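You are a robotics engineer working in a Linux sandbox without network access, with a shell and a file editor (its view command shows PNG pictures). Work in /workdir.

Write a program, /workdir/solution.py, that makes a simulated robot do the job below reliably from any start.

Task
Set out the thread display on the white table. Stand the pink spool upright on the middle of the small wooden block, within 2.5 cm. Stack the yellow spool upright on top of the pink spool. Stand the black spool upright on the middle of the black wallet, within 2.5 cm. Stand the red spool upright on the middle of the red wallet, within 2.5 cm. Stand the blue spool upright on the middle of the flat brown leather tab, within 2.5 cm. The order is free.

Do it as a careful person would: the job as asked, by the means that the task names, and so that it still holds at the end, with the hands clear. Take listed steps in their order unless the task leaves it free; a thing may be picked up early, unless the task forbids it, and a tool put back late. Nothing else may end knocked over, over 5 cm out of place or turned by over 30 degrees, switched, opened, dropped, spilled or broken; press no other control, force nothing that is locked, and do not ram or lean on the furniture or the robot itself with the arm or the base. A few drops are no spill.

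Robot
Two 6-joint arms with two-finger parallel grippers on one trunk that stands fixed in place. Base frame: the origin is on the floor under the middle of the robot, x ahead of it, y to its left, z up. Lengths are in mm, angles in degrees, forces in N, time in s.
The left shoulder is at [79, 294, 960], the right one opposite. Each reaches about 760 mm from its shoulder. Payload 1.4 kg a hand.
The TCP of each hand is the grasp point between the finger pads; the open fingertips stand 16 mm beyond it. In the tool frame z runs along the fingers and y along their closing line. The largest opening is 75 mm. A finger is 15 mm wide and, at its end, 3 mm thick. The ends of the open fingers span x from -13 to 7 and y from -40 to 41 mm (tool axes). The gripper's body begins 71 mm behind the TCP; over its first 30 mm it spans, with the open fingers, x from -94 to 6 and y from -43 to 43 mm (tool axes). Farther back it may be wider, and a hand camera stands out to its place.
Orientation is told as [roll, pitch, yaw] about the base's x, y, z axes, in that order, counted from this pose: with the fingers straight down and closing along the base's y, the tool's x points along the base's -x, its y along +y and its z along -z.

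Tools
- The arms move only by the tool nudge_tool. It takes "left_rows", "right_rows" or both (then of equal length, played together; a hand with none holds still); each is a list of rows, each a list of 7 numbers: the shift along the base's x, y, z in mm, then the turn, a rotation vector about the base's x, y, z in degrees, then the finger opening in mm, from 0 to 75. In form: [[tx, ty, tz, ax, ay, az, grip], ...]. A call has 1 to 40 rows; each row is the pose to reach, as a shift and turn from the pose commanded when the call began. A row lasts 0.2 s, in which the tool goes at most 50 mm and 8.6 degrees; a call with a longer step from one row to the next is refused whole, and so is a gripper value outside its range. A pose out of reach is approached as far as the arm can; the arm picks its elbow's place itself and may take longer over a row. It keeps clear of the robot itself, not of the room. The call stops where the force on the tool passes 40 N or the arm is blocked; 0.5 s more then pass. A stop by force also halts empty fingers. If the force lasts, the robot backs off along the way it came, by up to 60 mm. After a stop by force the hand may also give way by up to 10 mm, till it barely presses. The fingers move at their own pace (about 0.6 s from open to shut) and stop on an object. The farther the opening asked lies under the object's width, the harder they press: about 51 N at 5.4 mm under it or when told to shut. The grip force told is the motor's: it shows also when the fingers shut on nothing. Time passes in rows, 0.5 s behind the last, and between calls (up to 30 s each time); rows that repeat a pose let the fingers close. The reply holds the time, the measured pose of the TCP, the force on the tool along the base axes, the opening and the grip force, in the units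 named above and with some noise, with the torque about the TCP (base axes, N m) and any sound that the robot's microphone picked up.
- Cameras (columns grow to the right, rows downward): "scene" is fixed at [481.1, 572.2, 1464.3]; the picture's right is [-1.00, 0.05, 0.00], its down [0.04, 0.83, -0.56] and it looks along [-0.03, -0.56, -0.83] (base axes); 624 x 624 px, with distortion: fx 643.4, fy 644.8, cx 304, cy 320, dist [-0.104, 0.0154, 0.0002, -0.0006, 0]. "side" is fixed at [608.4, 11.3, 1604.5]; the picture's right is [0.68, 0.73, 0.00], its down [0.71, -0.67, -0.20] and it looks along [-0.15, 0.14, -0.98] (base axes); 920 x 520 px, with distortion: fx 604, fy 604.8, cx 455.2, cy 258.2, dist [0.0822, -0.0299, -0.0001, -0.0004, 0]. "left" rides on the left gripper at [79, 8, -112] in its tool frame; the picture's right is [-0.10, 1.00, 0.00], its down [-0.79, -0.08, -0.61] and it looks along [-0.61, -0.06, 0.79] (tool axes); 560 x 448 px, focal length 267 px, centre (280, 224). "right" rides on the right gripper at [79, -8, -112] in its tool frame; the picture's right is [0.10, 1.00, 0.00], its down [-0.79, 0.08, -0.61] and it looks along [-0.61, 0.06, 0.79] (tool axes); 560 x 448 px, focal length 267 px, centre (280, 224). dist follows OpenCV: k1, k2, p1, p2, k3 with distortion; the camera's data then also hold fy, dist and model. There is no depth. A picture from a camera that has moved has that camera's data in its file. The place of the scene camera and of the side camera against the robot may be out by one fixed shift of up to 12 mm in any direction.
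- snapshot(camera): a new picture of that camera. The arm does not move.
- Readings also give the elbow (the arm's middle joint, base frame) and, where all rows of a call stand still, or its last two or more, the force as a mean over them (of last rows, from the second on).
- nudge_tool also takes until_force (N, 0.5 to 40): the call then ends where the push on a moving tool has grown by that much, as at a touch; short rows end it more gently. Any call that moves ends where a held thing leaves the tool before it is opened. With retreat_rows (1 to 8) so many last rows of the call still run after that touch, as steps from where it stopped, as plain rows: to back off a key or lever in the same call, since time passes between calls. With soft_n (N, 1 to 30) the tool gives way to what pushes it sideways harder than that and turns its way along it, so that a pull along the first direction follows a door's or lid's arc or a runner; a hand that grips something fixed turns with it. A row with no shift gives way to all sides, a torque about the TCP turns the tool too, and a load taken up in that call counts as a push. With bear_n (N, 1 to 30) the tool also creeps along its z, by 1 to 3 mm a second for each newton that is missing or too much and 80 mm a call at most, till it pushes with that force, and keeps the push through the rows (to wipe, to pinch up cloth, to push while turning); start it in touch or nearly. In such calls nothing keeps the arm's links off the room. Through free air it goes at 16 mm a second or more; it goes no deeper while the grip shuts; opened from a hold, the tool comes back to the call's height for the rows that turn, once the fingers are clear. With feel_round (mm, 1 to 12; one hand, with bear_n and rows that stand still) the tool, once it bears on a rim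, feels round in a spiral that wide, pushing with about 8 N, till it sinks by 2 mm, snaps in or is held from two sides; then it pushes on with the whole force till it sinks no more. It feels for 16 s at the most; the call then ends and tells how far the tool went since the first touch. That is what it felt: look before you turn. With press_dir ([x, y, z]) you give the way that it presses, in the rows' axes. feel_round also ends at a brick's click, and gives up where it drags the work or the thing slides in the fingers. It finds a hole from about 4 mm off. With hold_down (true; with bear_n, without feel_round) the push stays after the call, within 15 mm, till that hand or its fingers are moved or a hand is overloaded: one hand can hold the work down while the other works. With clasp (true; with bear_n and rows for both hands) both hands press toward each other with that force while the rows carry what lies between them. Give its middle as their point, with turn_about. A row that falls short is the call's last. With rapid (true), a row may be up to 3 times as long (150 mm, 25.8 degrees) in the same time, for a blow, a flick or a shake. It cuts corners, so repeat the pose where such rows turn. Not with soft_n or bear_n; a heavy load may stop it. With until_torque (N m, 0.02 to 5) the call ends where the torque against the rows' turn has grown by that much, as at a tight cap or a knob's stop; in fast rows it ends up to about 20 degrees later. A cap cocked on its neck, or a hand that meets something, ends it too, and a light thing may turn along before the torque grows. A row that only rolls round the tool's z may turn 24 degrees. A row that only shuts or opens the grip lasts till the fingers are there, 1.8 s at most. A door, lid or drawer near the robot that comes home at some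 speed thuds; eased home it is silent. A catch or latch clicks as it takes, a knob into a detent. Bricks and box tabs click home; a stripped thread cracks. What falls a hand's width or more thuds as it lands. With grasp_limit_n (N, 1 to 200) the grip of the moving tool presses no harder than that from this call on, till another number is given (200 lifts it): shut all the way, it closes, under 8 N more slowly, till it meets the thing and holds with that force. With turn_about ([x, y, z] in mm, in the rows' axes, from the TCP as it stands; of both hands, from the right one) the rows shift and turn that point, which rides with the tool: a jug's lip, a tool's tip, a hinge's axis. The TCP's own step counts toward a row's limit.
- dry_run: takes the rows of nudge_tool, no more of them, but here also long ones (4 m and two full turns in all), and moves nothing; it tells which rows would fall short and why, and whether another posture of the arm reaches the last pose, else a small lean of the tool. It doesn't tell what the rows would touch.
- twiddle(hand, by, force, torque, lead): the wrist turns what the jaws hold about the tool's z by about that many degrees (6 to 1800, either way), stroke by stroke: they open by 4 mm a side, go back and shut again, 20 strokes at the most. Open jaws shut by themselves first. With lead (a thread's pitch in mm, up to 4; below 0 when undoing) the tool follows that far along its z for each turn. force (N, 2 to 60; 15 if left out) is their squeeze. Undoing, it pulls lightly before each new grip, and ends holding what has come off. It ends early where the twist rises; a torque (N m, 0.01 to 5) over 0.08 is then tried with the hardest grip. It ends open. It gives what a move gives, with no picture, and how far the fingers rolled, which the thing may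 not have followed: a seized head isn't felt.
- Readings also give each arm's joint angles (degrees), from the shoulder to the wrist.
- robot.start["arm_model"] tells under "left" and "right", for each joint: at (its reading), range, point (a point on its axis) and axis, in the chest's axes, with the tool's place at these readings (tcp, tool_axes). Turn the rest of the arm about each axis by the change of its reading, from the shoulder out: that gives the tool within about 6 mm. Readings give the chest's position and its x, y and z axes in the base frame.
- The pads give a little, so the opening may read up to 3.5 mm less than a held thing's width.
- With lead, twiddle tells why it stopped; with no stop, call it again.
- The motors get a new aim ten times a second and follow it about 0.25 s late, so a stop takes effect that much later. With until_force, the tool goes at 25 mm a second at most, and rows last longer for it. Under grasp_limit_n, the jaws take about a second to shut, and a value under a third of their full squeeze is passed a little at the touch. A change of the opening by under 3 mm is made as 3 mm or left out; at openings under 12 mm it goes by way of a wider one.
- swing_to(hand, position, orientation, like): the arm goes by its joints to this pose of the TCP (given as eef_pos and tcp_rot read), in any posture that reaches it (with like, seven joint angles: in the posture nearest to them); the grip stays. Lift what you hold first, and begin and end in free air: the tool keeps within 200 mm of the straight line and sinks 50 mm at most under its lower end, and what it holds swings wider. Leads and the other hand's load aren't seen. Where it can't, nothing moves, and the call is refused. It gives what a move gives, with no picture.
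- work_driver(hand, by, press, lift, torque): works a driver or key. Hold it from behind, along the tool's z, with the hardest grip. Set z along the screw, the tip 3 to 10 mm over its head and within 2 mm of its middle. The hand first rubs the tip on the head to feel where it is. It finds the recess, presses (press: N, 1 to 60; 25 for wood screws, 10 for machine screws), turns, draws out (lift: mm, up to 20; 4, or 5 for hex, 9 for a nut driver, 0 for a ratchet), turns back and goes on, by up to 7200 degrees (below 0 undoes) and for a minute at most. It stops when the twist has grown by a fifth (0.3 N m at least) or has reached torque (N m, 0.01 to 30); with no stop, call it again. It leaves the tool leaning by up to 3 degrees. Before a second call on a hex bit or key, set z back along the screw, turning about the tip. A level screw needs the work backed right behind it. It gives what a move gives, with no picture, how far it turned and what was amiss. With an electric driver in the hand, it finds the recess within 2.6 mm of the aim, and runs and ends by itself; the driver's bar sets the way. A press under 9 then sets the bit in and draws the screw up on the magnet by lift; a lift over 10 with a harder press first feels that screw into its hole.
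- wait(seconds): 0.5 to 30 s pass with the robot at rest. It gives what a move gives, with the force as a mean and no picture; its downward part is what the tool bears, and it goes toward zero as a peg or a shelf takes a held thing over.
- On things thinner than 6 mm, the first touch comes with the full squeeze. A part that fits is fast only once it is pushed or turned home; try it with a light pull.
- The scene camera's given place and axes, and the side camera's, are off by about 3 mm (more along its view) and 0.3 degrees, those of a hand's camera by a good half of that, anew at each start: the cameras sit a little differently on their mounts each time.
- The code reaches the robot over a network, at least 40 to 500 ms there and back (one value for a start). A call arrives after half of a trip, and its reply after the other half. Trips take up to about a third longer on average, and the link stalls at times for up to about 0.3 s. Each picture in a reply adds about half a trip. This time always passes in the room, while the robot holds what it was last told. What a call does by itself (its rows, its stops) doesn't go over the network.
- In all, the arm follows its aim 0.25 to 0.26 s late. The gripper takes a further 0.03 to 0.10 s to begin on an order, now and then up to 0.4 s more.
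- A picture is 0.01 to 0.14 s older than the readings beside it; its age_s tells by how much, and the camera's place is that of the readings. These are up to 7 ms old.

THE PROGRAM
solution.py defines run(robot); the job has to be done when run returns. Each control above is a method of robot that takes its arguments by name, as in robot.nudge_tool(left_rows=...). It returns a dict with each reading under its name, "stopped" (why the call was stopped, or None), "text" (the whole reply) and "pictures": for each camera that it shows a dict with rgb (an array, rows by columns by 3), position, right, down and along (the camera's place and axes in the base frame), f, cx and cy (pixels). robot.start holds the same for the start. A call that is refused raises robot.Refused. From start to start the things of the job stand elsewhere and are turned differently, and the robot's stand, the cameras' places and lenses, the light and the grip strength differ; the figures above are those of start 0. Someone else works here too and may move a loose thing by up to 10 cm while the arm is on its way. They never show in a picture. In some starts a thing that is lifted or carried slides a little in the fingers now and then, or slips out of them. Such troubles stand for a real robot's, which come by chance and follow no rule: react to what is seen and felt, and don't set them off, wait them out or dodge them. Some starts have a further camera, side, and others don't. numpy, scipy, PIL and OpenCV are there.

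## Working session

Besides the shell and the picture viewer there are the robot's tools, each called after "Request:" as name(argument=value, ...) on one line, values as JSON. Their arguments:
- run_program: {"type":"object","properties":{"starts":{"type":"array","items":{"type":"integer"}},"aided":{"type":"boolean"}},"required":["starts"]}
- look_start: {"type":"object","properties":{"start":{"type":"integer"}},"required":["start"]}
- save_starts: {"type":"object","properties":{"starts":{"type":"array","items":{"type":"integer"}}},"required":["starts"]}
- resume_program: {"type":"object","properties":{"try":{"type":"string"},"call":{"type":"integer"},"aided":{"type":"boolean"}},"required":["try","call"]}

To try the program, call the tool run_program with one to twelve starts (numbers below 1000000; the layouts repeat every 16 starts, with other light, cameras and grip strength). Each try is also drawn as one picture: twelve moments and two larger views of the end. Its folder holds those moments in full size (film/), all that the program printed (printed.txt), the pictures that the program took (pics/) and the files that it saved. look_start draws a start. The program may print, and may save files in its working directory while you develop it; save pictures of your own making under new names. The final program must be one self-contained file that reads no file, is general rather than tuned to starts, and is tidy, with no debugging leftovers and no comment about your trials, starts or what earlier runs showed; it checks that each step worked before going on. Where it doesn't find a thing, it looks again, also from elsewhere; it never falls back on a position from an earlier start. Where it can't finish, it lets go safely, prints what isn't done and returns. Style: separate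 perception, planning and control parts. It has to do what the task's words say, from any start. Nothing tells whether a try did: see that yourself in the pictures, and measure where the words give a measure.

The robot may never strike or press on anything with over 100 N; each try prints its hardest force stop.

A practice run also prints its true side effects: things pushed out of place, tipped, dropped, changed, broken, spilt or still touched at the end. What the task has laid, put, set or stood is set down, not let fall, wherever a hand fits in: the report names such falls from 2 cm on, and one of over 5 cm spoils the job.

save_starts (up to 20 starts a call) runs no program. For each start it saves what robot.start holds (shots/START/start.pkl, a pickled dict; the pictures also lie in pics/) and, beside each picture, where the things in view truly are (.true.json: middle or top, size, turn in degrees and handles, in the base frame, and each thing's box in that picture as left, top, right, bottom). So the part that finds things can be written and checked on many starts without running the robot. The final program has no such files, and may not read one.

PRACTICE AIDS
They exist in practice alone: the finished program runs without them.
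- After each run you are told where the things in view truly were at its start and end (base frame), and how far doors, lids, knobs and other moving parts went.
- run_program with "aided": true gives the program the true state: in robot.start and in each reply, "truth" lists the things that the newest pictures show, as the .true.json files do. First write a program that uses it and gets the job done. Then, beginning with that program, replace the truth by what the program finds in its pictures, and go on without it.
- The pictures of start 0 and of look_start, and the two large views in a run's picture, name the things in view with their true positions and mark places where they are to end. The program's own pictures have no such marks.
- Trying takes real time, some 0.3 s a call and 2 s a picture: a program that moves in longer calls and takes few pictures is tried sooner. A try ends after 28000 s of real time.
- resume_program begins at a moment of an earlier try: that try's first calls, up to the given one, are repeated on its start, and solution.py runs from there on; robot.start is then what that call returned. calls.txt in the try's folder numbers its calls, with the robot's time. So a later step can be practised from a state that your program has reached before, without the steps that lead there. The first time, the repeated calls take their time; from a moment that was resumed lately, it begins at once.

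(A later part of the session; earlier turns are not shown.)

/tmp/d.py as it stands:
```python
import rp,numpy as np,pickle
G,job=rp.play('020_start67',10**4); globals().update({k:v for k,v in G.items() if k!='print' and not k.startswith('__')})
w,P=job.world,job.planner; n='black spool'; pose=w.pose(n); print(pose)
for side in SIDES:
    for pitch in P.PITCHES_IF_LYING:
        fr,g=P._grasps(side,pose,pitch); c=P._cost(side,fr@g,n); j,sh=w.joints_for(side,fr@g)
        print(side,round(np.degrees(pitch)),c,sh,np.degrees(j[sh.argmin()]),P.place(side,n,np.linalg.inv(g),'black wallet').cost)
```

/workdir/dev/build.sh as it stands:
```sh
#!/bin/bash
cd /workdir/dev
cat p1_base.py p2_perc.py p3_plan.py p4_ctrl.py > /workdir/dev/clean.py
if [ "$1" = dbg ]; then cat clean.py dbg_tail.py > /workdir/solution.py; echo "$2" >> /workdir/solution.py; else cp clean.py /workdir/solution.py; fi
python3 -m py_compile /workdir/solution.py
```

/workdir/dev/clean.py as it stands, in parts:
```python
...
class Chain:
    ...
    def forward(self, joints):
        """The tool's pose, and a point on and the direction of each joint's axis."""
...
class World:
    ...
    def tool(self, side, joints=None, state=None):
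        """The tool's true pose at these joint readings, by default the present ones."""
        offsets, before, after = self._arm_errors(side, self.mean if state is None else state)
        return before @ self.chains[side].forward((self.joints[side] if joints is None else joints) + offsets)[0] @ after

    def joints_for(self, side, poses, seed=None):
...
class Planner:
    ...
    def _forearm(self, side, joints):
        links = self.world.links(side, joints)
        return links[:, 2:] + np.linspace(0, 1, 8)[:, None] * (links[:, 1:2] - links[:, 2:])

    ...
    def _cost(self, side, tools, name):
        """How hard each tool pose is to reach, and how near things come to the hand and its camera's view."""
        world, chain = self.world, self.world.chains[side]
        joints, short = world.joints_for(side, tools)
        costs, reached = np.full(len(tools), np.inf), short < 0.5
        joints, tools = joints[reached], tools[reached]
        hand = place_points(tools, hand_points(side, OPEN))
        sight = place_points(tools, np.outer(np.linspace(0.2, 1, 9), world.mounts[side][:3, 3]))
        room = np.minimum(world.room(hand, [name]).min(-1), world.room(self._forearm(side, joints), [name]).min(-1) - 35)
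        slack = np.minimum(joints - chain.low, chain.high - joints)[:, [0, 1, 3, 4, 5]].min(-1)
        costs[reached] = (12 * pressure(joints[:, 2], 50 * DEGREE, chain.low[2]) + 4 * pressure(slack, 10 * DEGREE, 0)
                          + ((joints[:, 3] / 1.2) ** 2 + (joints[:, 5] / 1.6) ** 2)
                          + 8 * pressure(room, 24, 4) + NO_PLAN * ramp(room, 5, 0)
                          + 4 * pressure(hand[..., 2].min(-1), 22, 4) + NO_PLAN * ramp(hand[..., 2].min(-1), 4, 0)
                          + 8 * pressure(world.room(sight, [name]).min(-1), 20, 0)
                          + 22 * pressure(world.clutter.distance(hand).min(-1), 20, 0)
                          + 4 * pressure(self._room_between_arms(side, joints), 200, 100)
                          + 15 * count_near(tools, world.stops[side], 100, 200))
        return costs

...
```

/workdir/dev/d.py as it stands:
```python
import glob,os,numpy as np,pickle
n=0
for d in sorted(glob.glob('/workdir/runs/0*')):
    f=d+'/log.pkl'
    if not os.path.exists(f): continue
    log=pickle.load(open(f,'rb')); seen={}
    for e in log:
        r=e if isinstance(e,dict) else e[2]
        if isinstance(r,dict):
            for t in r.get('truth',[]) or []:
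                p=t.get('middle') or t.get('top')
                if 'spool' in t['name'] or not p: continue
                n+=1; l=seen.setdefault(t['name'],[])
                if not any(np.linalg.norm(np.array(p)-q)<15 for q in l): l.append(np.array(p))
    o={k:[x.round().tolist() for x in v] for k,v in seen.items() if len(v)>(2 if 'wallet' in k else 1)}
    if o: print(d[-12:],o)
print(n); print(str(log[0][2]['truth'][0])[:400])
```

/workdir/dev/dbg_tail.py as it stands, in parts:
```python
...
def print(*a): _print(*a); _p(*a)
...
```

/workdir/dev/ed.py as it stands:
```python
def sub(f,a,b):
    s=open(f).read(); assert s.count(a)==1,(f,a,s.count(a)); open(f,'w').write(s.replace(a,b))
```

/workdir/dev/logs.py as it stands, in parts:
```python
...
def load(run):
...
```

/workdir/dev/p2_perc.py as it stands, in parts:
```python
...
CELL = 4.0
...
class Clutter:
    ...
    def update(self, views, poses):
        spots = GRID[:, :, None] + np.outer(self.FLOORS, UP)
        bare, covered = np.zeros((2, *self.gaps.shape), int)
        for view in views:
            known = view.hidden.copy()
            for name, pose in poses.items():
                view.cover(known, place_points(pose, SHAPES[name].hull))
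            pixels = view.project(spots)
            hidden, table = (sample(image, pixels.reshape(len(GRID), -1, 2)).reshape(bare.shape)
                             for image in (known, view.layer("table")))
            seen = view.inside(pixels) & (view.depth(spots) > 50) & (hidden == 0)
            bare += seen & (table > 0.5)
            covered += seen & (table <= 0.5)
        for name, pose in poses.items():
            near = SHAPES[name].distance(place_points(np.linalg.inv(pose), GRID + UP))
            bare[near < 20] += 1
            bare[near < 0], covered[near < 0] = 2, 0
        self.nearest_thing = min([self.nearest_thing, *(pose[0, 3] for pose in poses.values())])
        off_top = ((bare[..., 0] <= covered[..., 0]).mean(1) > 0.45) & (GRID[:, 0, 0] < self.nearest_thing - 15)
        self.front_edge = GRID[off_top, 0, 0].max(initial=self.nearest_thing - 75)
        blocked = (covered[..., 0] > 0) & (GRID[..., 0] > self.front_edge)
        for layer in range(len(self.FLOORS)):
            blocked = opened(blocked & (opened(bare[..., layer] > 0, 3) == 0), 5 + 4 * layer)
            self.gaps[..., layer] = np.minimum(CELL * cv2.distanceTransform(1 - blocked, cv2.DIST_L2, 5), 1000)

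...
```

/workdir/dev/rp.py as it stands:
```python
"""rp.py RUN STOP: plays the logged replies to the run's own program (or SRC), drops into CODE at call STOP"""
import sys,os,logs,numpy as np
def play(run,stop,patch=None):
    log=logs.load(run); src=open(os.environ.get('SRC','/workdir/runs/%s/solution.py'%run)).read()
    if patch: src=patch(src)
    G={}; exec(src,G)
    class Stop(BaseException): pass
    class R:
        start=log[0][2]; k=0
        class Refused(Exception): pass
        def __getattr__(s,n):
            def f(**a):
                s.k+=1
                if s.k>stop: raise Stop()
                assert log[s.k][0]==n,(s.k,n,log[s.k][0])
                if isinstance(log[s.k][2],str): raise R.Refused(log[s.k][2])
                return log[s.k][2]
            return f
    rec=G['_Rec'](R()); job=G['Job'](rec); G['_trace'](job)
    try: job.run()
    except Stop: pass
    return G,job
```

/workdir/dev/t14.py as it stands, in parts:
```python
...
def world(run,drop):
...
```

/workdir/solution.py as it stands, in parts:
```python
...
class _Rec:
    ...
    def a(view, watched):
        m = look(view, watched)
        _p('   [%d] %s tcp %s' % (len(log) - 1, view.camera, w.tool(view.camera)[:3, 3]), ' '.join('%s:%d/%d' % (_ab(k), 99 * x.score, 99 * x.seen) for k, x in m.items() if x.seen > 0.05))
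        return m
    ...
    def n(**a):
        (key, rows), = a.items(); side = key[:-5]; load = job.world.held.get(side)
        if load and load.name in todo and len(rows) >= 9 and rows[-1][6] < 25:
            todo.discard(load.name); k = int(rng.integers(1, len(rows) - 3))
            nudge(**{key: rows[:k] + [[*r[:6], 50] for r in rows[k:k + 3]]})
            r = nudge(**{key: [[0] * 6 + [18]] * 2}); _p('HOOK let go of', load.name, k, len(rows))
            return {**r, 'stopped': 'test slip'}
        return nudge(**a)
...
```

```bash
cd /workdir/dev; sed -i "s/p=t.get('middle') or t.get('top')/p=t.get('centre')/" d.py; python3 d.py | cut -c1-400
```

```text
s/007_start2 {'leather wallet': [[704.0, 54.0, 662.0], [670.0, -70.0, 662.0], [692.0, -63.0, 662.0], [710.0, -56.0, 662.0], [734.0, -47.0, 662.0]]}
s/007_start8 {'leather cuff tab': [[440.0, -200.0, 651.0], [406.0, -227.0, 651.0]]}
s/014_start2 {'leather wallet': [[704.0, 54.0, 662.0], [670.0, -70.0, 662.0], [723.0, 47.0, 662.0]]}
/017_start55 {'slipper': [[615.0, -260.0, 690.0], [617.0, -261.0, 675.0]]}
/017_start56 {'leather cuff tab': [[440.0, -200.0, 651.0], [423.0, -201.0, 651.0]]}
/018_start54 {'trainer': [[592.0, 465.0, 1023.0], [596.0, 480.0, 1023.0]]}
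/018_start60 {'wooden riser block': [[550.0, 170.0, 695.0], [562.0, 155.0, 710.0], [559.0, 158.0, 695.0], [576.0, 150.0, 695.0]], 'trainer': [[592.0, 415.0, 1023.0], [581.0, 461.0, 1023.0]]}
77202
{'name': 'thread spool', 'centre': [421.0, 114.0, 678.0], 'size': [30.0, 29.0, 56.0], 'yaw': -19.0, 'tilt': 0, 'foot_top_z': [650.0, 706.0]}
```

```bash
cd /workdir/dev; cat > d.py <<'E'
import pickle,numpy as np
for run in ('014_start2','007_start8'):
    log=pickle.load(open('/workdir/runs/%s/log.pkl'%run,'rb')); last={}
    for i,e in enumerate(log):
        r=e if isinstance(e,dict) else e[2]
        if isinstance(r,dict):
            for t in r.get('truth',[]) or []:
                p=t.get('centre')
                if p and ('wallet' in t['name'] and p[1]>0 or 'tab' in t['name']):
                    q=last.get(t['name']); last[t['name']]=p
                    if q and np.linalg.norm(np.subtract(p,q))>2: print(run,i,t['name'],q,p,t['yaw'],r.get('left_eef_pos'),r.get('right_eef_pos'))
E
python3 d.py; sed -n 1,60p /workdir/runs/014_start2/trace.txt | cut -c1-170
```

```text
014_start2 58 leather wallet [704.0, 54.0, 662.0] [709.0, 52.0, 662.0] -28.0 [718.9, 39.3, 724.5] [346.9, -245.3, 903.4]
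014_start2 59 leather wallet [709.0, 52.0, 662.0] [716.0, 49.0, 662.0] -28.0 [723.9, 37.1, 724.4] [346.9, -245.3, 903.3]
014_start2 60 leather wallet [716.0, 49.0, 662.0] [723.0, 47.0, 662.0] -28.0 [729.9, 35.0, 724.2] [346.9, -245.3, 903.3]
014_start2 62 leather wallet [723.0, 47.0, 662.0] [711.0, 52.0, 662.0] -28.0 [718.5, 40.0, 725.9] [346.8, -245.3, 903.2]
014_start2 74 leather wallet [711.0, 51.0, 662.0] [714.0, 50.0, 662.0] -28.0 [711.7, 42.7, 726.5] [346.5, -245.3, 902.9]
014_start2 75 leather wallet [714.0, 50.0, 662.0] [716.0, 49.0, 662.0] -28.0 [712.5, 40.7, 726.0] [346.5, -245.3, 902.9]
007_start8 85 leather cuff tab [440.0, -200.0, 651.0] [406.0, -227.0, 651.0] -178.0 [424.7, -130.8, 694.9] [331.1, -235.8, 906.2]
   [0] survey missing [] new {'woob': [549.0, 216.0, -0.0, 0], 'redw': [670.0, -75.0, -0.0, 0], 'blaw': [703.0, 49.0, 0.0, 0], 'leat': [438.0, -156.0, -0.0, 0], 'reds': [
   [6] survey missing [] new {}
PICK cost 0.4 pitch 50 yaw 24 table -0.9
Taking the red spool with the right hand.
   [8] right tcp [532.1 -93.5 110.8] woob:79/60 redw:88/81 blaw:88/98 reds:95/99 blas:93/99
   [10] right tcp [539.2 -89.5  83.2] woob:86/58 redw:86/69 blaw:87/87 reds:95/99 blas:90/99
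      homed 2 calls, miss [1.6 1.1 2.9] [ 0.4 -0.4 -0.2] elbow 101
   [12] right tcp [540.6 -87.9  41.9] woob:82/54 redw:78/51 blaw:85/33 reds:87/67 blas:87/99
      homed 2 calls, miss [ 0.  -0.3 -0.8] [-0.1  0.2  0.1] elbow 98
      load True [ 0.7 -1.8  0.1] [ 0.  -0.3 -0.1] width 27.8
   [16] right tcp [539.  -88.7  50.5] woob:82/55 redw:83/59 blaw:79/49 blas:88/99 blus:71/11
Standing the red spool on the red wallet.
      load True [ 0.4  0.  -0.9] [-0.2 -1.2  0.2] width 27.8
   [18] right tcp [663.  -71.2 104.1] redw:89/60 blaw:90/99
      load True [-0.5  0.1  0.3] [-0.2 -0.9  0.2] width 27.8
   [20] right tcp [668.3 -71.1  76.6] redw:88/86 blaw:78/96
      load True [ 0.  0. -0.] [ 0.   0.1 -0. ] width 27.8
   [24] right tcp [673.6 -67.8  74.2] redw:90/85 blaw:75/95
      homed 6 calls, miss [2.2 1.8 2.3] [ 0.2 -0.3 -1.8] elbow 32
      load True [-0.8  0.   1.1] [ 0.1  0.2 -0.1] width 27.8
   [27] right tcp [680.6 -64.4  64.1] redw:88/88 blaw:66/91
      lowered 3 calls, off target [ 2.8  0.5 -0.6] tilt 1.0
   [31] right tcp [675.4 -65.  110.2] redw:78/43 blaw:92/98 reds:93/60
   [37] survey missing [] new {'redw': [675.0, -72.0, -0.0, 0]}
PICK cost 1.5 pitch 57 yaw 30 table 0.8
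Taking the black spool with the left hand.
   [39] left tcp [574.9  46.7 118.5] woob:69/53 redw:89/43 blaw:90/87 blas:92/70 reds:93/73
   [41] left tcp [566.8  47.1  87.5] woob:81/66 redw:89/51 blaw:94/75 blas:95/83 reds:93/99
      homed 2 calls, miss [-1.  -1.1  0.7] [-0.5 -0.3  0. ] elbow 74
   [45] left tcp [566.1  44.4  42. ] woob:81/65 redw:84/58 blaw:87/72 blas:91/75 reds:82/97
      homed 4 calls, miss [-0.7  1.2  1.2] [0.  0.3 0. ] elbow 72
      load True [-0.5  1.2 -0.9] [ 0.   0.5 -0. ] width 27.8
   [49] left tcp [564.8  45.5  48.8] woob:81/66 redw:86/57 blaw:88/75 reds:84/99
Standing the black spool on the black wallet.
      load True [ 0.2 -0.1 -0.4] [-0.   0.3  0.1] width 27.8
   [51] left tcp [702.   54.9 104.9] redw:93/46 blaw:93/47 reds:93/49
      load True [ 0.4  0.1 -2.3] [-0.1 -1.   0.2] width 27.8
   [53] left tcp [707.6  53.6  79. ] redw:93/52 blaw:87/67 reds:90/49
      homed 2 calls, miss [ 1.5 -1.  -3.1] [0.2 1.  0.3] elbow 49
      load True [-6.4 -0.1 -3.8] [ 0.3  3.1 -0.5] width 27.8
   [57] left tcp [714.1  50.9  65.5] redw:92/54 blaw:84/85 reds:89/39
      load True [ 5.7 -0.   1.4] [-0.1 -0.1  0.2] width 27.8
   [61] left tcp [732.2  44.3  66. ] redw:91/54 blaw:85/57
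      lowered 8 calls, off target [ 27.3 -13.    3.9] tilt 5.7
Setback: the black spool has come down off the middle.
      load True [ 0.4  0.1 -0.6] [-0.2 -3.6  0.3] width 27.8
   [66] survey missing ['blas'] new {}
Standing the black spool on the black wallet.
      load True [-0.5 -0.3  6.2] [ 0.2  1.4 -0.3] width 27.8
   [68] left tcp [697.9  58.7  80.8] redw:92/50 blaw:84/88 reds:85/24
      load True [ 2.  -0.  -7.7] [-0.1  0.4  0.2] width 27.8
   [70] left tcp [704.   54.9  78.7] redw:91/52 blaw:88/80 reds:84/11
      load True [-0.1  0.   0.1] [ 0.1 -0.1 -0.1] width 27.8
   [72] left tcp [708.5  52.3  75.4] redw:91/52 blaw:87/78 reds:80/9
      homed 4 calls, miss [-0.3  0.7  0.5] [ 0.1 -0.1 -0.1] elbow 51
      load True [-1.3  0.   1.5] [-0.  -1.6  0. ] width 27.8
   [76] left tcp [715.3  49.   65.9] redw:89/53 blaw:91/91 reds:78/5
      lowered 4 calls, off target [ 9.5 -4.7  2.4] tilt 7.6
   [80] left tcp [708.2  51.8 103.3] redw:91/42 blaw:91/36 blas:81/99
   [85] survey missing [] new {}
```

```bash
cd /workdir/dev && python3 - <<'E'
from ed import sub
sub('p2_perc.py','''np.minimum(CELL * cv2.distanceTransform(1 - blocked, cv2.DIST_L2, 5), 1000)''','''CELL * np.minimum(cv2.distanceTransform(1 - blocked, cv2.DIST_L2, 5), 250)''')
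E
./build.sh; awk 'length>120{print FILENAME": "FNR": "length}' /workdir/solution.py; wc -l /workdir/solution.py; grep -n "#" /workdir/solution.py | grep -v "====\|# ----"; grep -n "open(\|truth\|pickle\|print(" /workdir/solution.py; python3 - <<'E'
import ast,re,collections
src=open('/workdir/solution.py').read(); t=ast.parse(src)
words=collections.Counter(re.findall(r'[A-Za-z_]\w*',src))
print('used once:',[n.name for n in ast.walk(t) if isinstance(n,(ast.FunctionDef,ast.ClassDef)) and words[n.name]<2],[n.id for n in ast.walk(t) if isinstance(n,ast.Name) and isinstance(n.ctx,ast.Store) and words[n.id]<2],[n.attr for n in ast.walk(t) if isinstance(n,ast.Attribute) and isinstance(n.ctx,ast.Store) and words[n.attr]<2])
for f in ast.walk(t):
    if isinstance(f,ast.FunctionDef):
        st={n.id for n in ast.walk(f) if isinstance(n,ast.Name) and isinstance(n.ctx,ast.Store)}|{a.arg for a in f.args.args}
        ld={n.id for n in ast.walk(f) if isinstance(n,ast.Name) and isinstance(n.ctx,ast.Load)}
        u=st-ld-{'_','self'}
        if u: print(f.name,u)
E
```

```text
/workdir/solution.py: 597: 121
/workdir/solution.py: 1188: 121
1560 /workdir/solution.py
31:# Geometry: poses, the arms and the shapes of the things
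244:# Perception
247:# Hue and its half range in degrees, least and greatest saturation, least brightness.
977:# Planning
983:# The tool is to be at pose(name) @ on_spool.
985:# The spool is to be at pose(base) @ on_base; the table is the base None.
1246:# Control
1475:            # From close by, a lying spool may show little but its white end.
1367:            print(f"Setback: {setback}.")
1390:            print(f"Not done: the {name} does not stand on the {GOALS[name]}.")
1392:            print("All five spools stand in their places.")
1465:        print(f"Taking the {name} with the {side} hand.")
1504:        print(f"Setting the {name} on the {place.base or 'table'}.")
used once: [] [] []
```

```bash
cd /workdir/dev && python3 - <<'E'
from ed import sub
sub('p2_perc.py','''        return before @ self.chains[side].forward((self.joints[side] if joints is None else joints) + offsets)[0] @ after
''','''        joints = self.joints[side] if joints is None else joints
        return before @ self.chains[side].forward(joints + offsets)[0] @ after
''')
sub('p3_plan.py','''        room = np.minimum(world.room(hand, [name]).min(-1), world.room(self._forearm(side, joints), [name]).min(-1) - 35)
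''','''        forearm = self._forearm(side, joints)
        room = np.minimum(world.room(hand, [name]).min(-1), world.room(forearm, [name]).min(-1) - 35)
''')
E
./build.sh; awk 'length>120{print FILENAME": "FNR": "length}' /workdir/solution.py; cmp clean.py /workdir/solution.py; md5sum /workdir/solution.py
```

```text
a478cde7f82f16acba029ca2a7c32f98  /workdir/solution.py
```

Request:
run_program(starts=[112,113,114,115,116,117,118,119,120,121,122,123])

```text
start 112: the program ran to its end; ended at 241 s after 152 calls; force stops 0; side effects: none; picture: runs/021_start112/film.png
truly, at the start (base frame, mm): thread spool middle [470.0, 180.0, 678.0], turned 46.0 degrees; wooden riser block middle [600.0, 270.0, 695.0], turned -142.0 degrees; thread spool middle [463.0, 67.0, 678.0], turned -171.0 degrees; thread spool middle [574.0, 120.0, 678.0], turned -83.0 degrees; leather wallet middle [726.0, 112.0, 662.0], turned -85.0 degrees; thread spool middle [557.0, -13.0, 678.0], turned -39.0 degrees; leather wallet middle [720.0, -20.0, 662.0], turned 180.0 degrees; thread spool middle [470.0, -20.0, 678.0], turned 180.0 degrees; leather cuff tab middle [490.0, -100.0, 651.0], turned 180.0 degrees; loafer middle [505.0, -310.0, 692.0], turned -48.0 degrees; trainer middle [642.0, 515.0, 1023.0], turned -52.0 degrees
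truly, at the end (base frame, mm): thread spool middle [603.0, 270.0, 768.0], turned 41.0 degrees; wooden riser block middle [600.0, 270.0, 695.0], turned -142.0 degrees; thread spool middle [600.0, 269.0, 824.0], turned -152.0 degrees; thread spool middle [720.0, 112.0, 701.0], turned -95.0 degrees; leather wallet middle [726.0, 112.0, 662.0], turned -85.0 degrees; thread spool middle [724.0, -24.0, 701.0], turned -55.0 degrees; leather wallet middle [720.0, -20.0, 662.0], turned 180.0 degrees; thread spool middle [492.0, -100.0, 681.0], turned 145.0 degrees; leather cuff tab middle [490.0, -100.0, 651.0], turned 180.0 degrees; loafer middle [505.0, -310.0, 692.0], turned -48.0 degrees; trainer middle [642.0, 515.0, 1023.0], turned -52.0 degrees
Taking the red spool with the right hand.
Setting the red spool on the red wallet.
Taking the black spool with the left hand.
Setting the black spool on the black wallet.
Taking the blue spool with the left hand.
Setback: the blue spool is not where it was.
Taking the blue spool with the left hand.
Setting the blue spool on the leather tab.
Taking the pink spool with the left hand.
Setting the pink spool on the wooden block.
Taking the yellow spool with the left hand.
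Setting the yellow spool on the pink spool.
All five spools stand in their places.

start 113: the program ran to its end; ended at 228 s after 155 calls; force stops 0; side effects: none; picture: runs/021_start113/film.png
truly, at the start (base frame, mm): thread spool middle [420.0, 194.0, 678.0], turned -50.0 degrees; wooden riser block middle [550.0, 270.0, 695.0], turned -142.0 degrees; thread spool middle [420.0, 60.0, 678.0], turned 180.0 degrees; thread spool middle [519.0, 90.0, 678.0], turned -122.0 degrees; leather wallet middle [670.0, 110.0, 662.0], turned -180.0 degrees; thread spool middle [534.0, -28.0, 678.0], turned -8.0 degrees; leather wallet middle [670.0, -20.0, 662.0], turned -180.0 degrees; thread spool middle [420.0, -20.0, 678.0], turned 180.0 degrees; leather cuff tab middle [407.0, -102.0, 651.0], turned 45.0 degrees; trainer middle [592.0, 515.0, 1023.0], turned -52.0 degrees; loafer middle [455.0, -310.0, 692.0], turned -48.0 degrees
truly, at the end (base frame, mm): thread spool middle [558.0, 272.0, 768.0], turned -36.0 degrees; wooden riser block middle [550.0, 270.0, 695.0], turned -142.0 degrees; thread spool middle [558.0, 271.0, 824.0], turned -165.0 degrees; thread spool middle [675.0, 110.0, 701.0], turned -131.0 degrees; leather wallet middle [670.0, 110.0, 662.0], turned 180.0 degrees; thread spool middle [679.0, -19.0, 701.0], turned -6.0 degrees; leather wallet middle [670.0, -20.0, 662.0], turned -180.0 degrees; thread spool middle [407.0, -103.0, 681.0], turned -172.0 degrees; leather cuff tab middle [407.0, -102.0, 651.0], turned 45.0 degrees; loafer middle [455.0, -310.0, 692.0], turned -48.0 degrees; trainer middle [592.0, 515.0, 1023.0], turned -52.0 degrees; slipper middle [615.0, -210.0, 690.0], turned -40.0 degrees
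Taking the red spool with the right hand.
Setting the red spool on the red wallet.
Taking the black spool with the left hand.
Setting the black spool on the black wallet.
Taking the blue spool with the right hand.
Setting the blue spool on the leather tab.
Taking the pink spool with the left hand.
Setting the pink spool on the wooden block.
Taking the yellow spool with the left hand.
Setback: the yellow spool is not where it was.
Taking the yellow spool with the left hand.
Setting the yellow spool on the pink spool.
All five spools stand in their places.

start 114: the program ran to its end; ended at 240 s after 153 calls; force stops 0; side effects: none; picture: runs/021_start114/film.png
truly, at the start (base frame, mm): thread spool middle [428.0, 125.0, 678.0], turned 152.0 degrees; wooden riser block middle [550.0, 220.0, 695.0], turned -142.0 degrees; thread spool middle [412.0, 28.0, 678.0], turned 22.0 degrees; thread spool middle [566.0, 49.0, 678.0], turned -82.0 degrees; leather wallet middle [704.0, 54.0, 662.0], turned -28.0 degrees; thread spool middle [541.0, -84.0, 678.0], turned 65.0 degrees; leather wallet middle [670.0, -70.0, 662.0], turned 180.0 degrees; thread spool middle [424.0, -75.0, 678.0], turned 40.0 degrees; leather cuff tab middle [440.0, -150.0, 651.0], turned 180.0 degrees; trainer middle [592.0, 465.0, 1023.0], turned -52.0 degrees; loafer middle [455.0, -360.0, 692.0], turned -48.0 degrees
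truly, at the end (base frame, mm): thread spool middle [558.0, 218.0, 768.0], turned 177.0 degrees; wooden riser block middle [550.0, 220.0, 695.0], turned -142.0 degrees; thread spool middle [559.0, 218.0, 824.0], turned 61.0 degrees; thread spool middle [712.0, 53.0, 701.0], turned -122.0 degrees; leather wallet middle [704.0, 54.0, 662.0], turned -28.0 degrees; thread spool middle [671.0, -72.0, 701.0], turned 110.0 degrees; leather wallet middle [670.0, -70.0, 662.0], turned 180.0 degrees; thread spool middle [442.0, -153.0, 681.0], turned 58.0 degrees; leather cuff tab middle [440.0, -150.0, 651.0], turned 180.0 degrees; loafer middle [455.0, -360.0, 692.0], turned -48.0 degrees; trainer middle [592.0, 465.0, 1023.0], turned -52.0 degrees; slipper middle [615.0, -260.0, 690.0], turned -40.0 degrees
Taking the red spool with the right hand.
Setting the red spool on the red wallet.
Taking the black spool with the left hand.
Setting the black spool on the black wallet.
Taking the blue spool with the left hand.
Setback: the blue spool is not where it was.
Taking the blue spool with the left hand.
Setting the blue spool on the leather tab.
Taking the pink spool with the left hand.
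Setting the pink spool on the wooden block.
Taking the yellow spool with the left hand.
Setting the yellow spool on the pink spool.
All five spools stand in their places.

start 115: the program ran to its end; ended at 247 s after 138 calls; force stops 0; side effects: none; picture: runs/021_start115/film.png
truly, at the start (base frame, mm): thread spool middle [421.0, 114.0, 678.0], turned -19.0 degrees; wooden riser block middle [550.0, 220.0, 695.0], turned -142.0 degrees; thread spool middle [413.0, 30.0, 678.0], turned 24.0 degrees; thread spool middle [501.0, 74.0, 678.0], turned 27.0 degrees; leather wallet middle [676.0, 54.0, 662.0], turned 169.0 degrees; thread spool middle [510.0, -69.0, 678.0], turned -68.0 degrees; leather wallet middle [670.0, -70.0, 662.0], turned 180.0 degrees; thread spool middle [420.0, -70.0, 678.0], turned 180.0 degrees; leather cuff tab middle [440.0, -150.0, 651.0], turned 180.0 degrees; loafer middle [455.0, -360.0, 692.0], turned -48.0 degrees; slipper middle [615.0, -260.0, 690.0], turned -40.0 degrees; trainer middle [592.0, 465.0, 1023.0], turned -52.0 degrees
truly, at the end (base frame, mm): thread spool middle [554.0, 221.0, 768.0], turned -9.0 degrees; wooden riser block middle [550.0, 220.0, 695.0], turned -142.0 degrees; thread spool middle [554.0, 222.0, 824.0], turned 55.0 degrees; thread spool middle [681.0, 54.0, 701.0], turned 9.0 degrees; leather wallet middle [676.0, 54.0, 662.0], turned 169.0 degrees; thread spool middle [680.0, -72.0, 701.0], turned -74.0 degrees; leather wallet middle [670.0, -70.0, 662.0], turned 180.0 degrees; thread spool middle [440.0, -151.0, 681.0], turned 151.0 degrees; leather cuff tab middle [440.0, -150.0, 651.0], turned 180.0 degrees; loafer middle [455.0, -360.0, 692.0], turned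 -48.0 degrees; trainer middle [592.0, 465.0, 1023.0], turned -52.0 degrees; slipper middle [615.0, -260.0, 690.0], turned -40.0 degrees
Taking the red spool with the right hand.
Setting the red spool on the red wallet.
Taking the black spool with the left hand.
Setting the black spool on the black wallet.
Taking the blue spool with the left hand.
Setting the blue spool on the leather tab.
Taking the pink spool with the left hand.
Setting the pink spool on the wooden block.
Taking the yellow spool with the left hand.
Setting the yellow spool on the pink spool.
All five spools stand in their places.

start 116: the program ran to its end; ended at 252 s after 145 calls; force stops 0; side effects: none; picture: runs/021_start116/film.png
truly, at the start (base frame, mm): thread spool middle [430.0, 99.0, 678.0], turned -19.0 degrees; wooden riser block middle [550.0, 220.0, 695.0], turned -142.0 degrees; thread spool middle [419.0, 33.0, 678.0], turned -128.0 degrees; thread spool middle [550.0, 49.0, 678.0], turned 105.0 degrees; leather wallet middle [670.0, 60.0, 662.0], turned 180.0 degrees; thread spool middle [555.0, -52.0, 678.0], turned -52.0 degrees; leather wallet middle [662.0, -65.0, 662.0], turned -179.0 degrees; thread spool middle [422.0, -54.0, 678.0], turned -156.0 degrees; leather cuff tab middle [440.0, -150.0, 651.0], turned 180.0 degrees; loafer middle [455.0, -360.0, 692.0], turned -48.0 degrees; trainer middle [592.0, 465.0, 1023.0], turned -52.0 degrees; slipper middle [615.0, -260.0, 690.0], turned -40.0 degrees
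truly, at the end (base frame, mm): thread spool middle [552.0, 220.0, 768.0], turned 42.0 degrees; wooden riser block middle [550.0, 220.0, 695.0], turned -142.0 degrees; thread spool middle [551.0, 219.0, 824.0], turned -101.0 degrees; thread spool middle [670.0, 53.0, 701.0], turned 64.0 degrees; leather wallet middle [670.0, 60.0, 662.0], turned 180.0 degrees; thread spool middle [668.0, -67.0, 701.0], turned -65.0 degrees; leather wallet middle [662.0, -65.0, 662.0], turned -179.0 degrees; thread spool middle [442.0, -152.0, 681.0], turned -171.0 degrees; leather cuff tab middle [440.0, -150.0, 651.0], turned 180.0 degrees; loafer middle [455.0, -360.0, 692.0], turned -48.0 degrees; trainer middle [592.0, 465.0, 1023.0], turned -52.0 degrees; slipper middle [615.0, -260.0, 690.0], turned -40.0 degrees
Taking the red spool with the right hand.
Setting the red spool on the red wallet.
Taking the black spool with the right hand.
Setting the black spool on the black wallet.
Taking the blue spool with the left hand.
Setting the blue spool on the leather tab.
Taking the pink spool with the left hand.
Setting the pink spool on the wooden block.
Taking the yellow spool with the left hand.
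Setting the yellow spool on the pink spool.
All five spools stand in their places.

start 117: the program ran to its end; ended at 274 s after 154 calls; force stops 0; side effects: none; picture: runs/021_start117/film.png
truly, at the start (base frame, mm): thread spool middle [412.0, 101.0, 678.0], turned -126.0 degrees; wooden riser block middle [550.0, 220.0, 695.0], turned -142.0 degrees; thread spool middle [420.0, 22.0, 678.0], turned -96.0 degrees; thread spool middle [510.0, 65.0, 678.0], turned -37.0 degrees; leather wallet middle [670.0, 60.0, 662.0], turned 180.0 degrees; thread spool middle [524.0, -64.0, 678.0], turned -70.0 degrees; leather wallet middle [645.0, -54.0, 662.0], turned -174.0 degrees; thread spool middle [420.0, -70.0, 678.0], turned 180.0 degrees; leather cuff tab middle [440.0, -150.0, 651.0], turned 180.0 degrees; loafer middle [455.0, -360.0, 692.0], turned -48.0 degrees; trainer middle [592.0, 465.0, 1023.0], turned -52.0 degrees; slipper middle [615.0, -260.0, 690.0], turned -40.0 degrees
truly, at the end (base frame, mm): thread spool middle [556.0, 221.0, 768.0], turned -106.0 degrees; wooden riser block middle [550.0, 220.0, 695.0], turned -142.0 degrees; thread spool middle [557.0, 222.0, 824.0], turned -67.0 degrees; thread spool middle [673.0, 60.0, 701.0], turned -46.0 degrees; leather wallet middle [670.0, 60.0, 662.0], turned 180.0 degrees; thread spool middle [647.0, -55.0, 701.0], turned -74.0 degrees; leather wallet middle [645.0, -54.0, 662.0], turned -174.0 degrees; thread spool middle [441.0, -150.0, 681.0], turned 160.0 degrees; leather cuff tab middle [440.0, -150.0, 651.0], turned 180.0 degrees; loafer middle [455.0, -360.0, 692.0], turned -48.0 degrees; trainer middle [592.0, 465.0, 1023.0], turned -52.0 degrees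; slipper middle [615.0, -260.0, 690.0], turned -40.0 degrees
Taking the red spool with the right hand.
Setting the red spool on the red wallet.
Taking the black spool with the left hand.
Setting the black spool on the black wallet.
Taking the blue spool with the left hand.
Setting the blue spool on the leather tab.
Taking the pink spool with the left hand.
Setting the pink spool on the wooden block.
Taking the yellow spool with the left hand.
Setting the yellow spool on the pink spool.
All five spools stand in their places.

start 118: the program ran to its end; ended at 262 s after 159 calls; force stops 0; side effects: none; picture: runs/021_start118/film.png
truly, at the start (base frame, mm): thread spool middle [430.0, 113.0, 678.0], turned -64.0 degrees; wooden riser block middle [550.0, 220.0, 695.0], turned -142.0 degrees; thread spool middle [420.0, 10.0, 678.0], turned 180.0 degrees; thread spool middle [541.0, 62.0, 678.0], turned 143.0 degrees; leather wallet middle [705.0, 97.0, 662.0], turned 82.0 degrees; thread spool middle [522.0, -70.0, 678.0], turned 133.0 degrees; leather wallet middle [670.0, -70.0, 662.0], turned 180.0 degrees; thread spool middle [420.0, -70.0, 678.0], turned 180.0 degrees; leather cuff tab middle [440.0, -150.0, 651.0], turned 180.0 degrees; trainer middle [592.0, 465.0, 1023.0], turned -52.0 degrees; loafer middle [455.0, -360.0, 692.0], turned -48.0 degrees
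truly, at the end (base frame, mm): thread spool middle [556.0, 221.0, 768.0], turned -44.0 degrees; wooden riser block middle [550.0, 220.0, 695.0], turned -142.0 degrees; thread spool middle [558.0, 221.0, 824.0], turned -155.0 degrees; thread spool middle [695.0, 96.0, 701.0], turned 143.0 degrees; leather wallet middle [705.0, 97.0, 662.0], turned 82.0 degrees; thread spool middle [677.0, -70.0, 701.0], turned 112.0 degrees; leather wallet middle [670.0, -70.0, 662.0], turned 180.0 degrees; thread spool middle [439.0, -150.0, 681.0], turned 158.0 degrees; leather cuff tab middle [440.0, -150.0, 651.0], turned 180.0 degrees; loafer middle [455.0, -360.0, 692.0], turned -48.0 degrees; trainer middle [592.0, 465.0, 1023.0], turned -52.0 degrees; slipper middle [615.0, -260.0, 690.0], turned -40.0 degrees
Taking the red spool with the right hand.
Setting the red spool on the red wallet.
Taking the black spool with the left hand.
Setting the black spool on the black wallet.
Taking the blue spool with the left hand.
Setback: the blue spool is not where it was.
Taking the blue spool with the left hand.
Setting the blue spool on the leather tab.
Taking the pink spool with the left hand.
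Setting the pink spool on the wooden block.
Taking the yellow spool with the left hand.
Setting the yellow spool on the pink spool.
All five spools stand in their places.

start 119: the program ran to its end; ended at 254 s after 150 calls; force stops 0; side effects: none; picture: runs/021_start119/film.png
truly, at the start (base frame, mm): thread spool middle [422.0, 110.0, 678.0], turned 155.0 degrees; wooden riser block middle [550.0, 220.0, 695.0], turned -142.0 degrees; thread spool middle [420.0, 41.0, 678.0], turned -39.0 degrees; thread spool middle [530.0, 58.0, 678.0], turned 102.0 degrees; leather wallet middle [670.0, 60.0, 662.0], turned 180.0 degrees; thread spool middle [511.0, -56.0, 678.0], turned -39.0 degrees; leather wallet middle [670.0, -70.0, 662.0], turned 180.0 degrees; thread spool middle [421.0, -53.0, 678.0], turned -119.0 degrees; leather cuff tab middle [440.0, -150.0, 651.0], turned 180.0 degrees; trainer middle [592.0, 465.0, 1023.0], turned -52.0 degrees; loafer middle [455.0, -360.0, 692.0], turned -48.0 degrees
truly, at the end (base frame, mm): thread spool middle [536.0, 170.0, 768.0], turned -164.0 degrees; wooden riser block middle [534.0, 172.0, 695.0], turned -143.0 degrees; thread spool middle [535.0, 171.0, 824.0], turned -18.0 degrees; thread spool middle [682.0, 57.0, 701.0], turned 67.0 degrees; leather wallet middle [670.0, 60.0, 662.0], turned 180.0 degrees; thread spool middle [676.0, -71.0, 701.0], turned -47.0 degrees; leather wallet middle [670.0, -70.0, 662.0], turned 180.0 degrees; thread spool middle [441.0, -152.0, 681.0], turned -140.0 degrees; leather cuff tab middle [440.0, -150.0, 651.0], turned 180.0 degrees; loafer middle [455.0, -360.0, 692.0], turned -48.0 degrees; trainer middle [592.0, 465.0, 1023.0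], turned -52.0 degrees; slipper middle [615.0, -260.0, 690.0], turned -40.0 degrees
Taking the red spool with the right hand.
Setting the red spool on the red wallet.
Taking the black spool with the left hand.
Setting the black spool on the black wallet.
Taking the blue spool with the left hand.
Setting the blue spool on the leather tab.
Taking the pink spool with the left hand.
Setting the pink spool on the wooden block.
Setback: the wooden block is not where it was.
Setting the pink spool on the wooden block.
Taking the yellow spool with the left hand.
Setting the yellow spool on the pink spool.
All five spools stand in their places.

start 120: the program ran to its end; ended at 267 s after 167 calls; force stops 0; side effects: none; picture: runs/021_start120/film.png
truly, at the start (base frame, mm): thread spool middle [415.0, 69.0, 678.0], turned 178.0 degrees; wooden riser block middle [550.0, 170.0, 695.0], turned -142.0 degrees; thread spool middle [420.0, -40.0, 678.0], turned 180.0 degrees; thread spool middle [554.0, -12.0, 678.0], turned -145.0 degrees; leather wallet middle [694.0, 6.0, 662.0], turned 97.0 degrees; thread spool middle [539.0, -111.0, 678.0], turned 75.0 degrees; leather wallet middle [670.0, -120.0, 662.0], turned 180.0 degrees; thread spool middle [423.0, -128.0, 678.0], turned 53.0 degrees; leather cuff tab middle [440.0, -200.0, 651.0], turned 180.0 degrees; trainer middle [592.0, 415.0, 1023.0], turned -52.0 degrees; loafer middle [455.0, -410.0, 692.0], turned -48.0 degrees
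truly, at the end (base frame, mm): thread spool middle [558.0, 169.0, 768.0], turned -163.0 degrees; wooden riser block middle [550.0, 170.0, 695.0], turned -142.0 degrees; thread spool middle [556.0, 171.0, 824.0], turned -152.0 degrees; thread spool middle [689.0, 6.0, 701.0], turned 167.0 degrees; leather wallet middle [694.0, 6.0, 662.0], turned 97.0 degrees; thread spool middle [678.0, -121.0, 701.0], turned 54.0 degrees; leather wallet middle [670.0, -120.0, 662.0], turned 180.0 degrees; thread spool middle [440.0, -199.0, 681.0], turned 50.0 degrees; leather cuff tab middle [440.0, -200.0, 651.0], turned 180.0 degrees; loafer middle [455.0, -410.0, 692.0], turned -48.0 degrees; trainer middle [592.0, 415.0, 1023.0], turned -52.0 degrees; slipper middle [615.0, -310.0, 690.0], turned -40.0 degrees
Taking the red spool with the right hand.
Setting the red spool on the red wallet.
Taking the black spool with the right hand.
Setting the black spool on the black wallet.
Taking the blue spool with the left hand.
Setting the blue spool on the leather tab.
Taking the pink spool with the left hand.
Setting the pink spool on the wooden block.
Taking the yellow spool with the left hand.
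Setting the yellow spool on the pink spool.
All five spools stand in their places.

start 121: the program ran to its end; ended at 225 s after 146 calls; force stops 0; side effects: none; picture: runs/021_start121/film.png
truly, at the start (base frame, mm): thread spool middle [437.0, 44.0, 678.0], turned -87.0 degrees; wooden riser block middle [550.0, 170.0, 695.0], turned -142.0 degrees; thread spool middle [427.0, -44.0, 678.0], turned -89.0 degrees; thread spool middle [551.0, -18.0, 678.0], turned -64.0 degrees; leather wallet middle [670.0, 10.0, 662.0], turned 180.0 degrees; thread spool middle [538.0, -107.0, 678.0], turned -99.0 degrees; leather wallet middle [670.0, -120.0, 662.0], turned 180.0 degrees; thread spool middle [435.0, -126.0, 678.0], turned 76.0 degrees; leather cuff tab middle [440.0, -200.0, 651.0], turned 180.0 degrees; trainer middle [592.0, 415.0, 1023.0], turned -52.0 degrees; loafer middle [455.0, -410.0, 692.0], turned -48.0 degrees; slipper middle [615.0, -310.0, 690.0], turned -40.0 degrees; pair of denim shorts middle [400.0, 650.0, 631.0], its own corners [[510.0, 743.0, 652.0], [358.0, 749.0, 552.0], [355.0, 552.0, 553.0], [513.0, 552.0, 651.0]], 61% lying open
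truly, at the end (base frame, mm): thread spool middle [554.0, 169.0, 768.0], turned -67.0 degrees; wooden riser block middle [550.0, 170.0, 695.0], turned -142.0 degrees; thread spool middle [554.0, 170.0, 824.0], turned -52.0 degrees; thread spool middle [672.0, 7.0, 701.0], turned -106.0 degrees; leather wallet middle [670.0, 10.0, 662.0], turned 180.0 degrees; thread spool middle [669.0, -124.0, 701.0], turned -120.0 degrees; leather wallet middle [670.0, -120.0, 662.0], turned 180.0 degrees; thread spool middle [441.0, -201.0, 681.0], turned 77.0 degrees; leather cuff tab middle [440.0, -200.0, 651.0], turned 180.0 degrees; loafer middle [455.0, -410.0, 692.0], turned -48.0 degrees; trainer middle [592.0, 415.0, 1023.0], turned -52.0 degrees; slipper middle [615.0, -310.0, 690.0], turned -40.0 degrees
Taking the red spool with the right hand.
Setting the red spool on the red wallet.
Taking the black spool with the right hand.
Setting the black spool on the black wallet.
Taking the blue spool with the left hand.
Setting the blue spool on the leather tab.
Taking the pink spool with the left hand.
Setting the pink spool on the wooden block.
Taking the yellow spool with the left hand.
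Setting the yellow spool on the pink spool.
All five spools stand in their places.

start 122: the program ran to its end; ended at 227 s after 146 calls; force stops 0; side effects: none; picture: runs/021_start122/film.png
truly, at the start (base frame, mm): thread spool middle [420.0, 84.0, 678.0], turned -72.0 degrees; wooden riser block middle [550.0, 170.0, 695.0], turned -142.0 degrees; thread spool middle [440.0, 1.0, 678.0], turned 89.0 degrees; thread spool middle [531.0, 17.0, 678.0], turned 47.0 degrees; leather wallet middle [682.0, 19.0, 662.0], turned 8.0 degrees; thread spool middle [533.0, -119.0, 678.0], turned -77.0 degrees; leather wallet middle [670.0, -120.0, 662.0], turned 180.0 degrees; thread spool middle [427.0, -115.0, 678.0], turned -118.0 degrees; leather cuff tab middle [440.0, -200.0, 651.0], turned 180.0 degrees; loafer middle [455.0, -410.0, 692.0], turned -48.0 degrees; slipper middle [615.0, -310.0, 690.0], turned -40.0 degrees; trainer middle [592.0, 415.0, 1023.0], turned -52.0 degrees
truly, at the end (base frame, mm): thread spool middle [501.0, 240.0, 768.0], turned -48.0 degrees; wooden riser block middle [493.0, 239.0, 695.0], turned -142.0 degrees; thread spool middle [502.0, 241.0, 824.0], turned 119.0 degrees; thread spool middle [681.0, 20.0, 701.0], turned -9.0 degrees; leather wallet middle [682.0, 19.0, 662.0], turned 8.0 degrees; thread spool middle [677.0, -123.0, 701.0], turned -104.0 degrees; leather wallet middle [670.0, -120.0, 662.0], turned 180.0 degrees; thread spool middle [440.0, -202.0, 681.0], turned -114.0 degrees; leather cuff tab middle [440.0, -200.0, 651.0], turned 180.0 degrees; loafer middle [455.0, -410.0, 692.0], turned -48.0 degrees; trainer middle [592.0, 415.0, 1023.0], turned -52.0 degrees; slipper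 middle [615.0, -310.0, 690.0], turned -40.0 degrees
Taking the red spool with the right hand.
Setting the red spool on the red wallet.
Taking the black spool with the right hand.
Setting the black spool on the black wallet.
Taking the blue spool with the left hand.
Setting the blue spool on the leather tab.
Taking the pink spool with the left hand.
Setting the pink spool on the wooden block.
Taking the yellow spool with the left hand.
Setting the yellow spool on the pink spool.
All five spools stand in their places.

start 123: the program ran to its end; ended at 273 s after 145 calls; force stops 0; side effects: none; picture: runs/021_start123/film.png
truly, at the start (base frame, mm): thread spool middle [394.0, 139.0, 678.0], turned -67.0 degrees; wooden riser block middle [550.0, 220.0, 695.0], turned -142.0 degrees; thread spool middle [413.0, 34.0, 678.0], turned -179.0 degrees; thread spool middle [520.0, 68.0, 678.0], turned 171.0 degrees; leather wallet middle [652.0, 76.0, 662.0], turned 180.0 degrees; thread spool middle [486.0, -44.0, 678.0], turned 35.0 degrees; leather wallet middle [670.0, -70.0, 662.0], turned 180.0 degrees; thread spool middle [405.0, -60.0, 678.0], turned 152.0 degrees; leather cuff tab middle [440.0, -150.0, 651.0], turned 180.0 degrees; loafer middle [455.0, -360.0, 692.0], turned -48.0 degrees; trainer middle [592.0, 465.0, 1023.0], turned -52.0 degrees
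truly, at the end (base frame, mm): thread spool middle [557.0, 219.0, 768.0], turned -49.0 degrees; wooden riser block middle [550.0, 220.0, 695.0], turned -142.0 degrees; thread spool middle [559.0, 216.0, 824.0], turned -153.0 degrees; thread spool middle [655.0, 76.0, 701.0], turned 172.0 degrees; leather wallet middle [652.0, 76.0, 662.0], turned 180.0 degrees; thread spool middle [673.0, -72.0, 701.0], turned 11.0 degrees; leather wallet middle [670.0, -70.0, 662.0], turned 180.0 degrees; thread spool middle [441.0, -151.0, 681.0], turned 133.0 degrees; leather cuff tab middle [440.0, -150.0, 651.0], turned 180.0 degrees; loafer middle [455.0, -360.0, 692.0], turned -48.0 degrees; trainer middle [592.0, 465.0, 1023.0], turned -52.0 degrees; slipper middle [615.0, -260.0, 690.0], turned -40.0 degrees
Taking the red spool with the right hand.
Setting the red spool on the red wallet.
Taking the black spool with the left hand.
Setting the black spool on the black wallet.
Taking the blue spool with the left hand.
Setting the blue spool on the leather tab.
Taking the pink spool with the left hand.
Setting the pink spool on the wooden block.
Taking the yellow spool with the left hand.
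Setting the yellow spool on the pink spool.
All five spools stand in their places.
```

View /workdir/runs/021_start122/film.png

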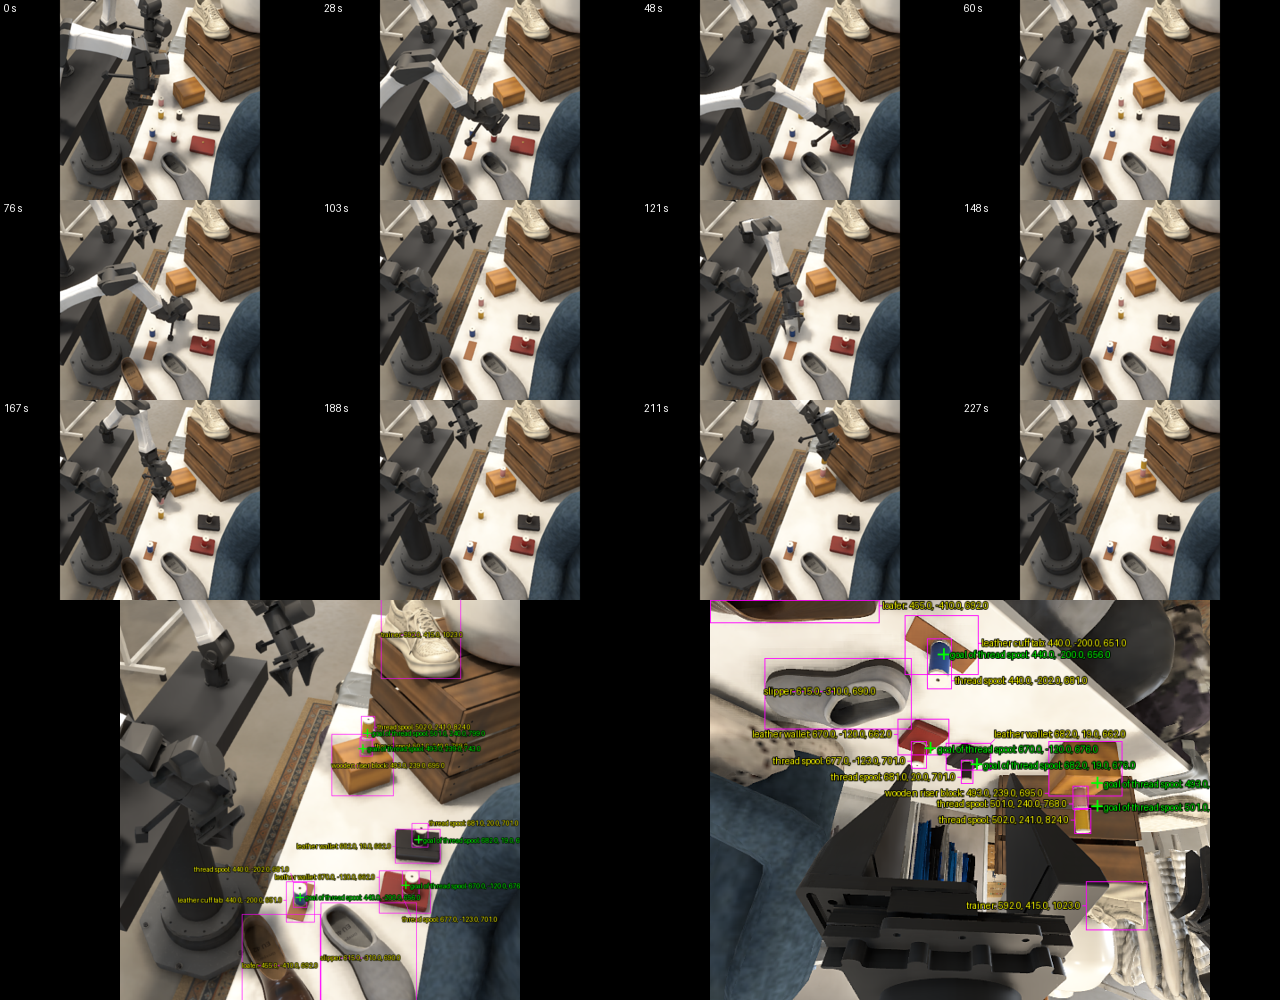

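```bash
cd /workdir/runs/021_start122; ls pics | grep -v json | tr '\n' ' '; echo; head -12 calls.txt | cut -c1-200; ls ../021_start119/pics | grep -v json | tr '\n' ' '
```

```text
000_left.png 000_right.png 000_scene.png 000_side.png 004_scene.png 005_side.png 006_left.png 007_right.png 010_right.png 012_right.png 014_right.png 019_right.png 022_right.png 025_right.png 027_right.png 030_right.png 034_right.png 038_scene.png 039_side.png 040_left.png 041_right.png 044_right.png 046_right.png 048_right.png 053_right.png 056_right.png 058_right.png 060_right.png 065_right.png 068_scene.png 069_side.png 070_left.png 071_right.png 074_left.png 077_left.png 083_left.png 085_left.png 090_left.png 092_left.png 094_left.png 097_left.png 101_left.png 104_scene.png 105_side.png 106_left.png 107_right.png 109_left.png 112_left.png 116_left.png 121_left.png 123_left.png 125_left.png 128_left.png 130_left.png 134_left.png 137_scene.png 138_side.png 139_left.png 140_right.png 142_left.png 146_left.png 148_left.png 152_left.png 155_left.png 158_left.png 160_left.png 164_left.png 167_scene.png 168_side.png 169_left.png 170_right.png 
1 13.8 s nudge_tool
2 17.8 s nudge_tool
3 17.9 s snapshot
4 18.0 s snapshot
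5 18.1 s snapshot
6 18.2 s snapshot
7 27.6 s nudge_tool
8 27.6 s snapshot
9 29.6 s nudge_tool
10 29.7 s snapshot
11 32.5 s nudge_tool
12 32.5 s snapshot
000_left.png 000_right.png 000_scene.png 000_side.png 004_scene.png 005_side.png 006_left.png 007_right.png 010_right.png 012_right.png 017_right.png 022_right.png 025_right.png 027_right.png 029_right.png 034_right.png 037_scene.png 038_side.png 039_left.png 040_right.png 043_left.png 045_left.png 049_left.png 054_left.png 057_left.png 059_left.png 061_left.png 064_left.png 070_left.png 073_scene.png 074_side.png 075_left.png 076_right.png 079_left.png 081_left.png 086_left.png 090_left.png 093_left.png 095_left.png 097_left.png 102_left.png 105_scene.png 106_side.png 107_left.png 108_right.png 111_left.png 113_left.png 116_left.png 121_left.png 123_left.png 126_scene.png 127_side.png 128_left.png 129_right.png 131_left.png 134_left.png 136_left.png 140_left.png 143_scene.png 144_side.png 145_left.png 146_right.png 148_left.png 151_left.png 153_left.png 157_left.png 160_left.png 165_left.png 167_left.png 172_left.png 174_scene.png 175_side.png 176_left.png 177_right.png 
```

```bash
cd /workdir/runs/021_start119/pics; python3 -c "
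from PIL import Image
fs=['105_scene','111_left','116_left','121_left','123_left','126_scene','174_scene','175_side']
ims=[Image.open(f+'.png').convert('RGB') for f in fs]; ims=[i.resize((int(i.width*330/i.height),330)) for i in ims]
m=Image.new('RGB',(1660,660)); 
for r in (0,1):
    x=0
    for i in ims[4*r:4*r+4]: m.paste(i,(x,330*r)); x+=i.width
m.save('/tmp/m.png')"
```

```text
(no output)
```

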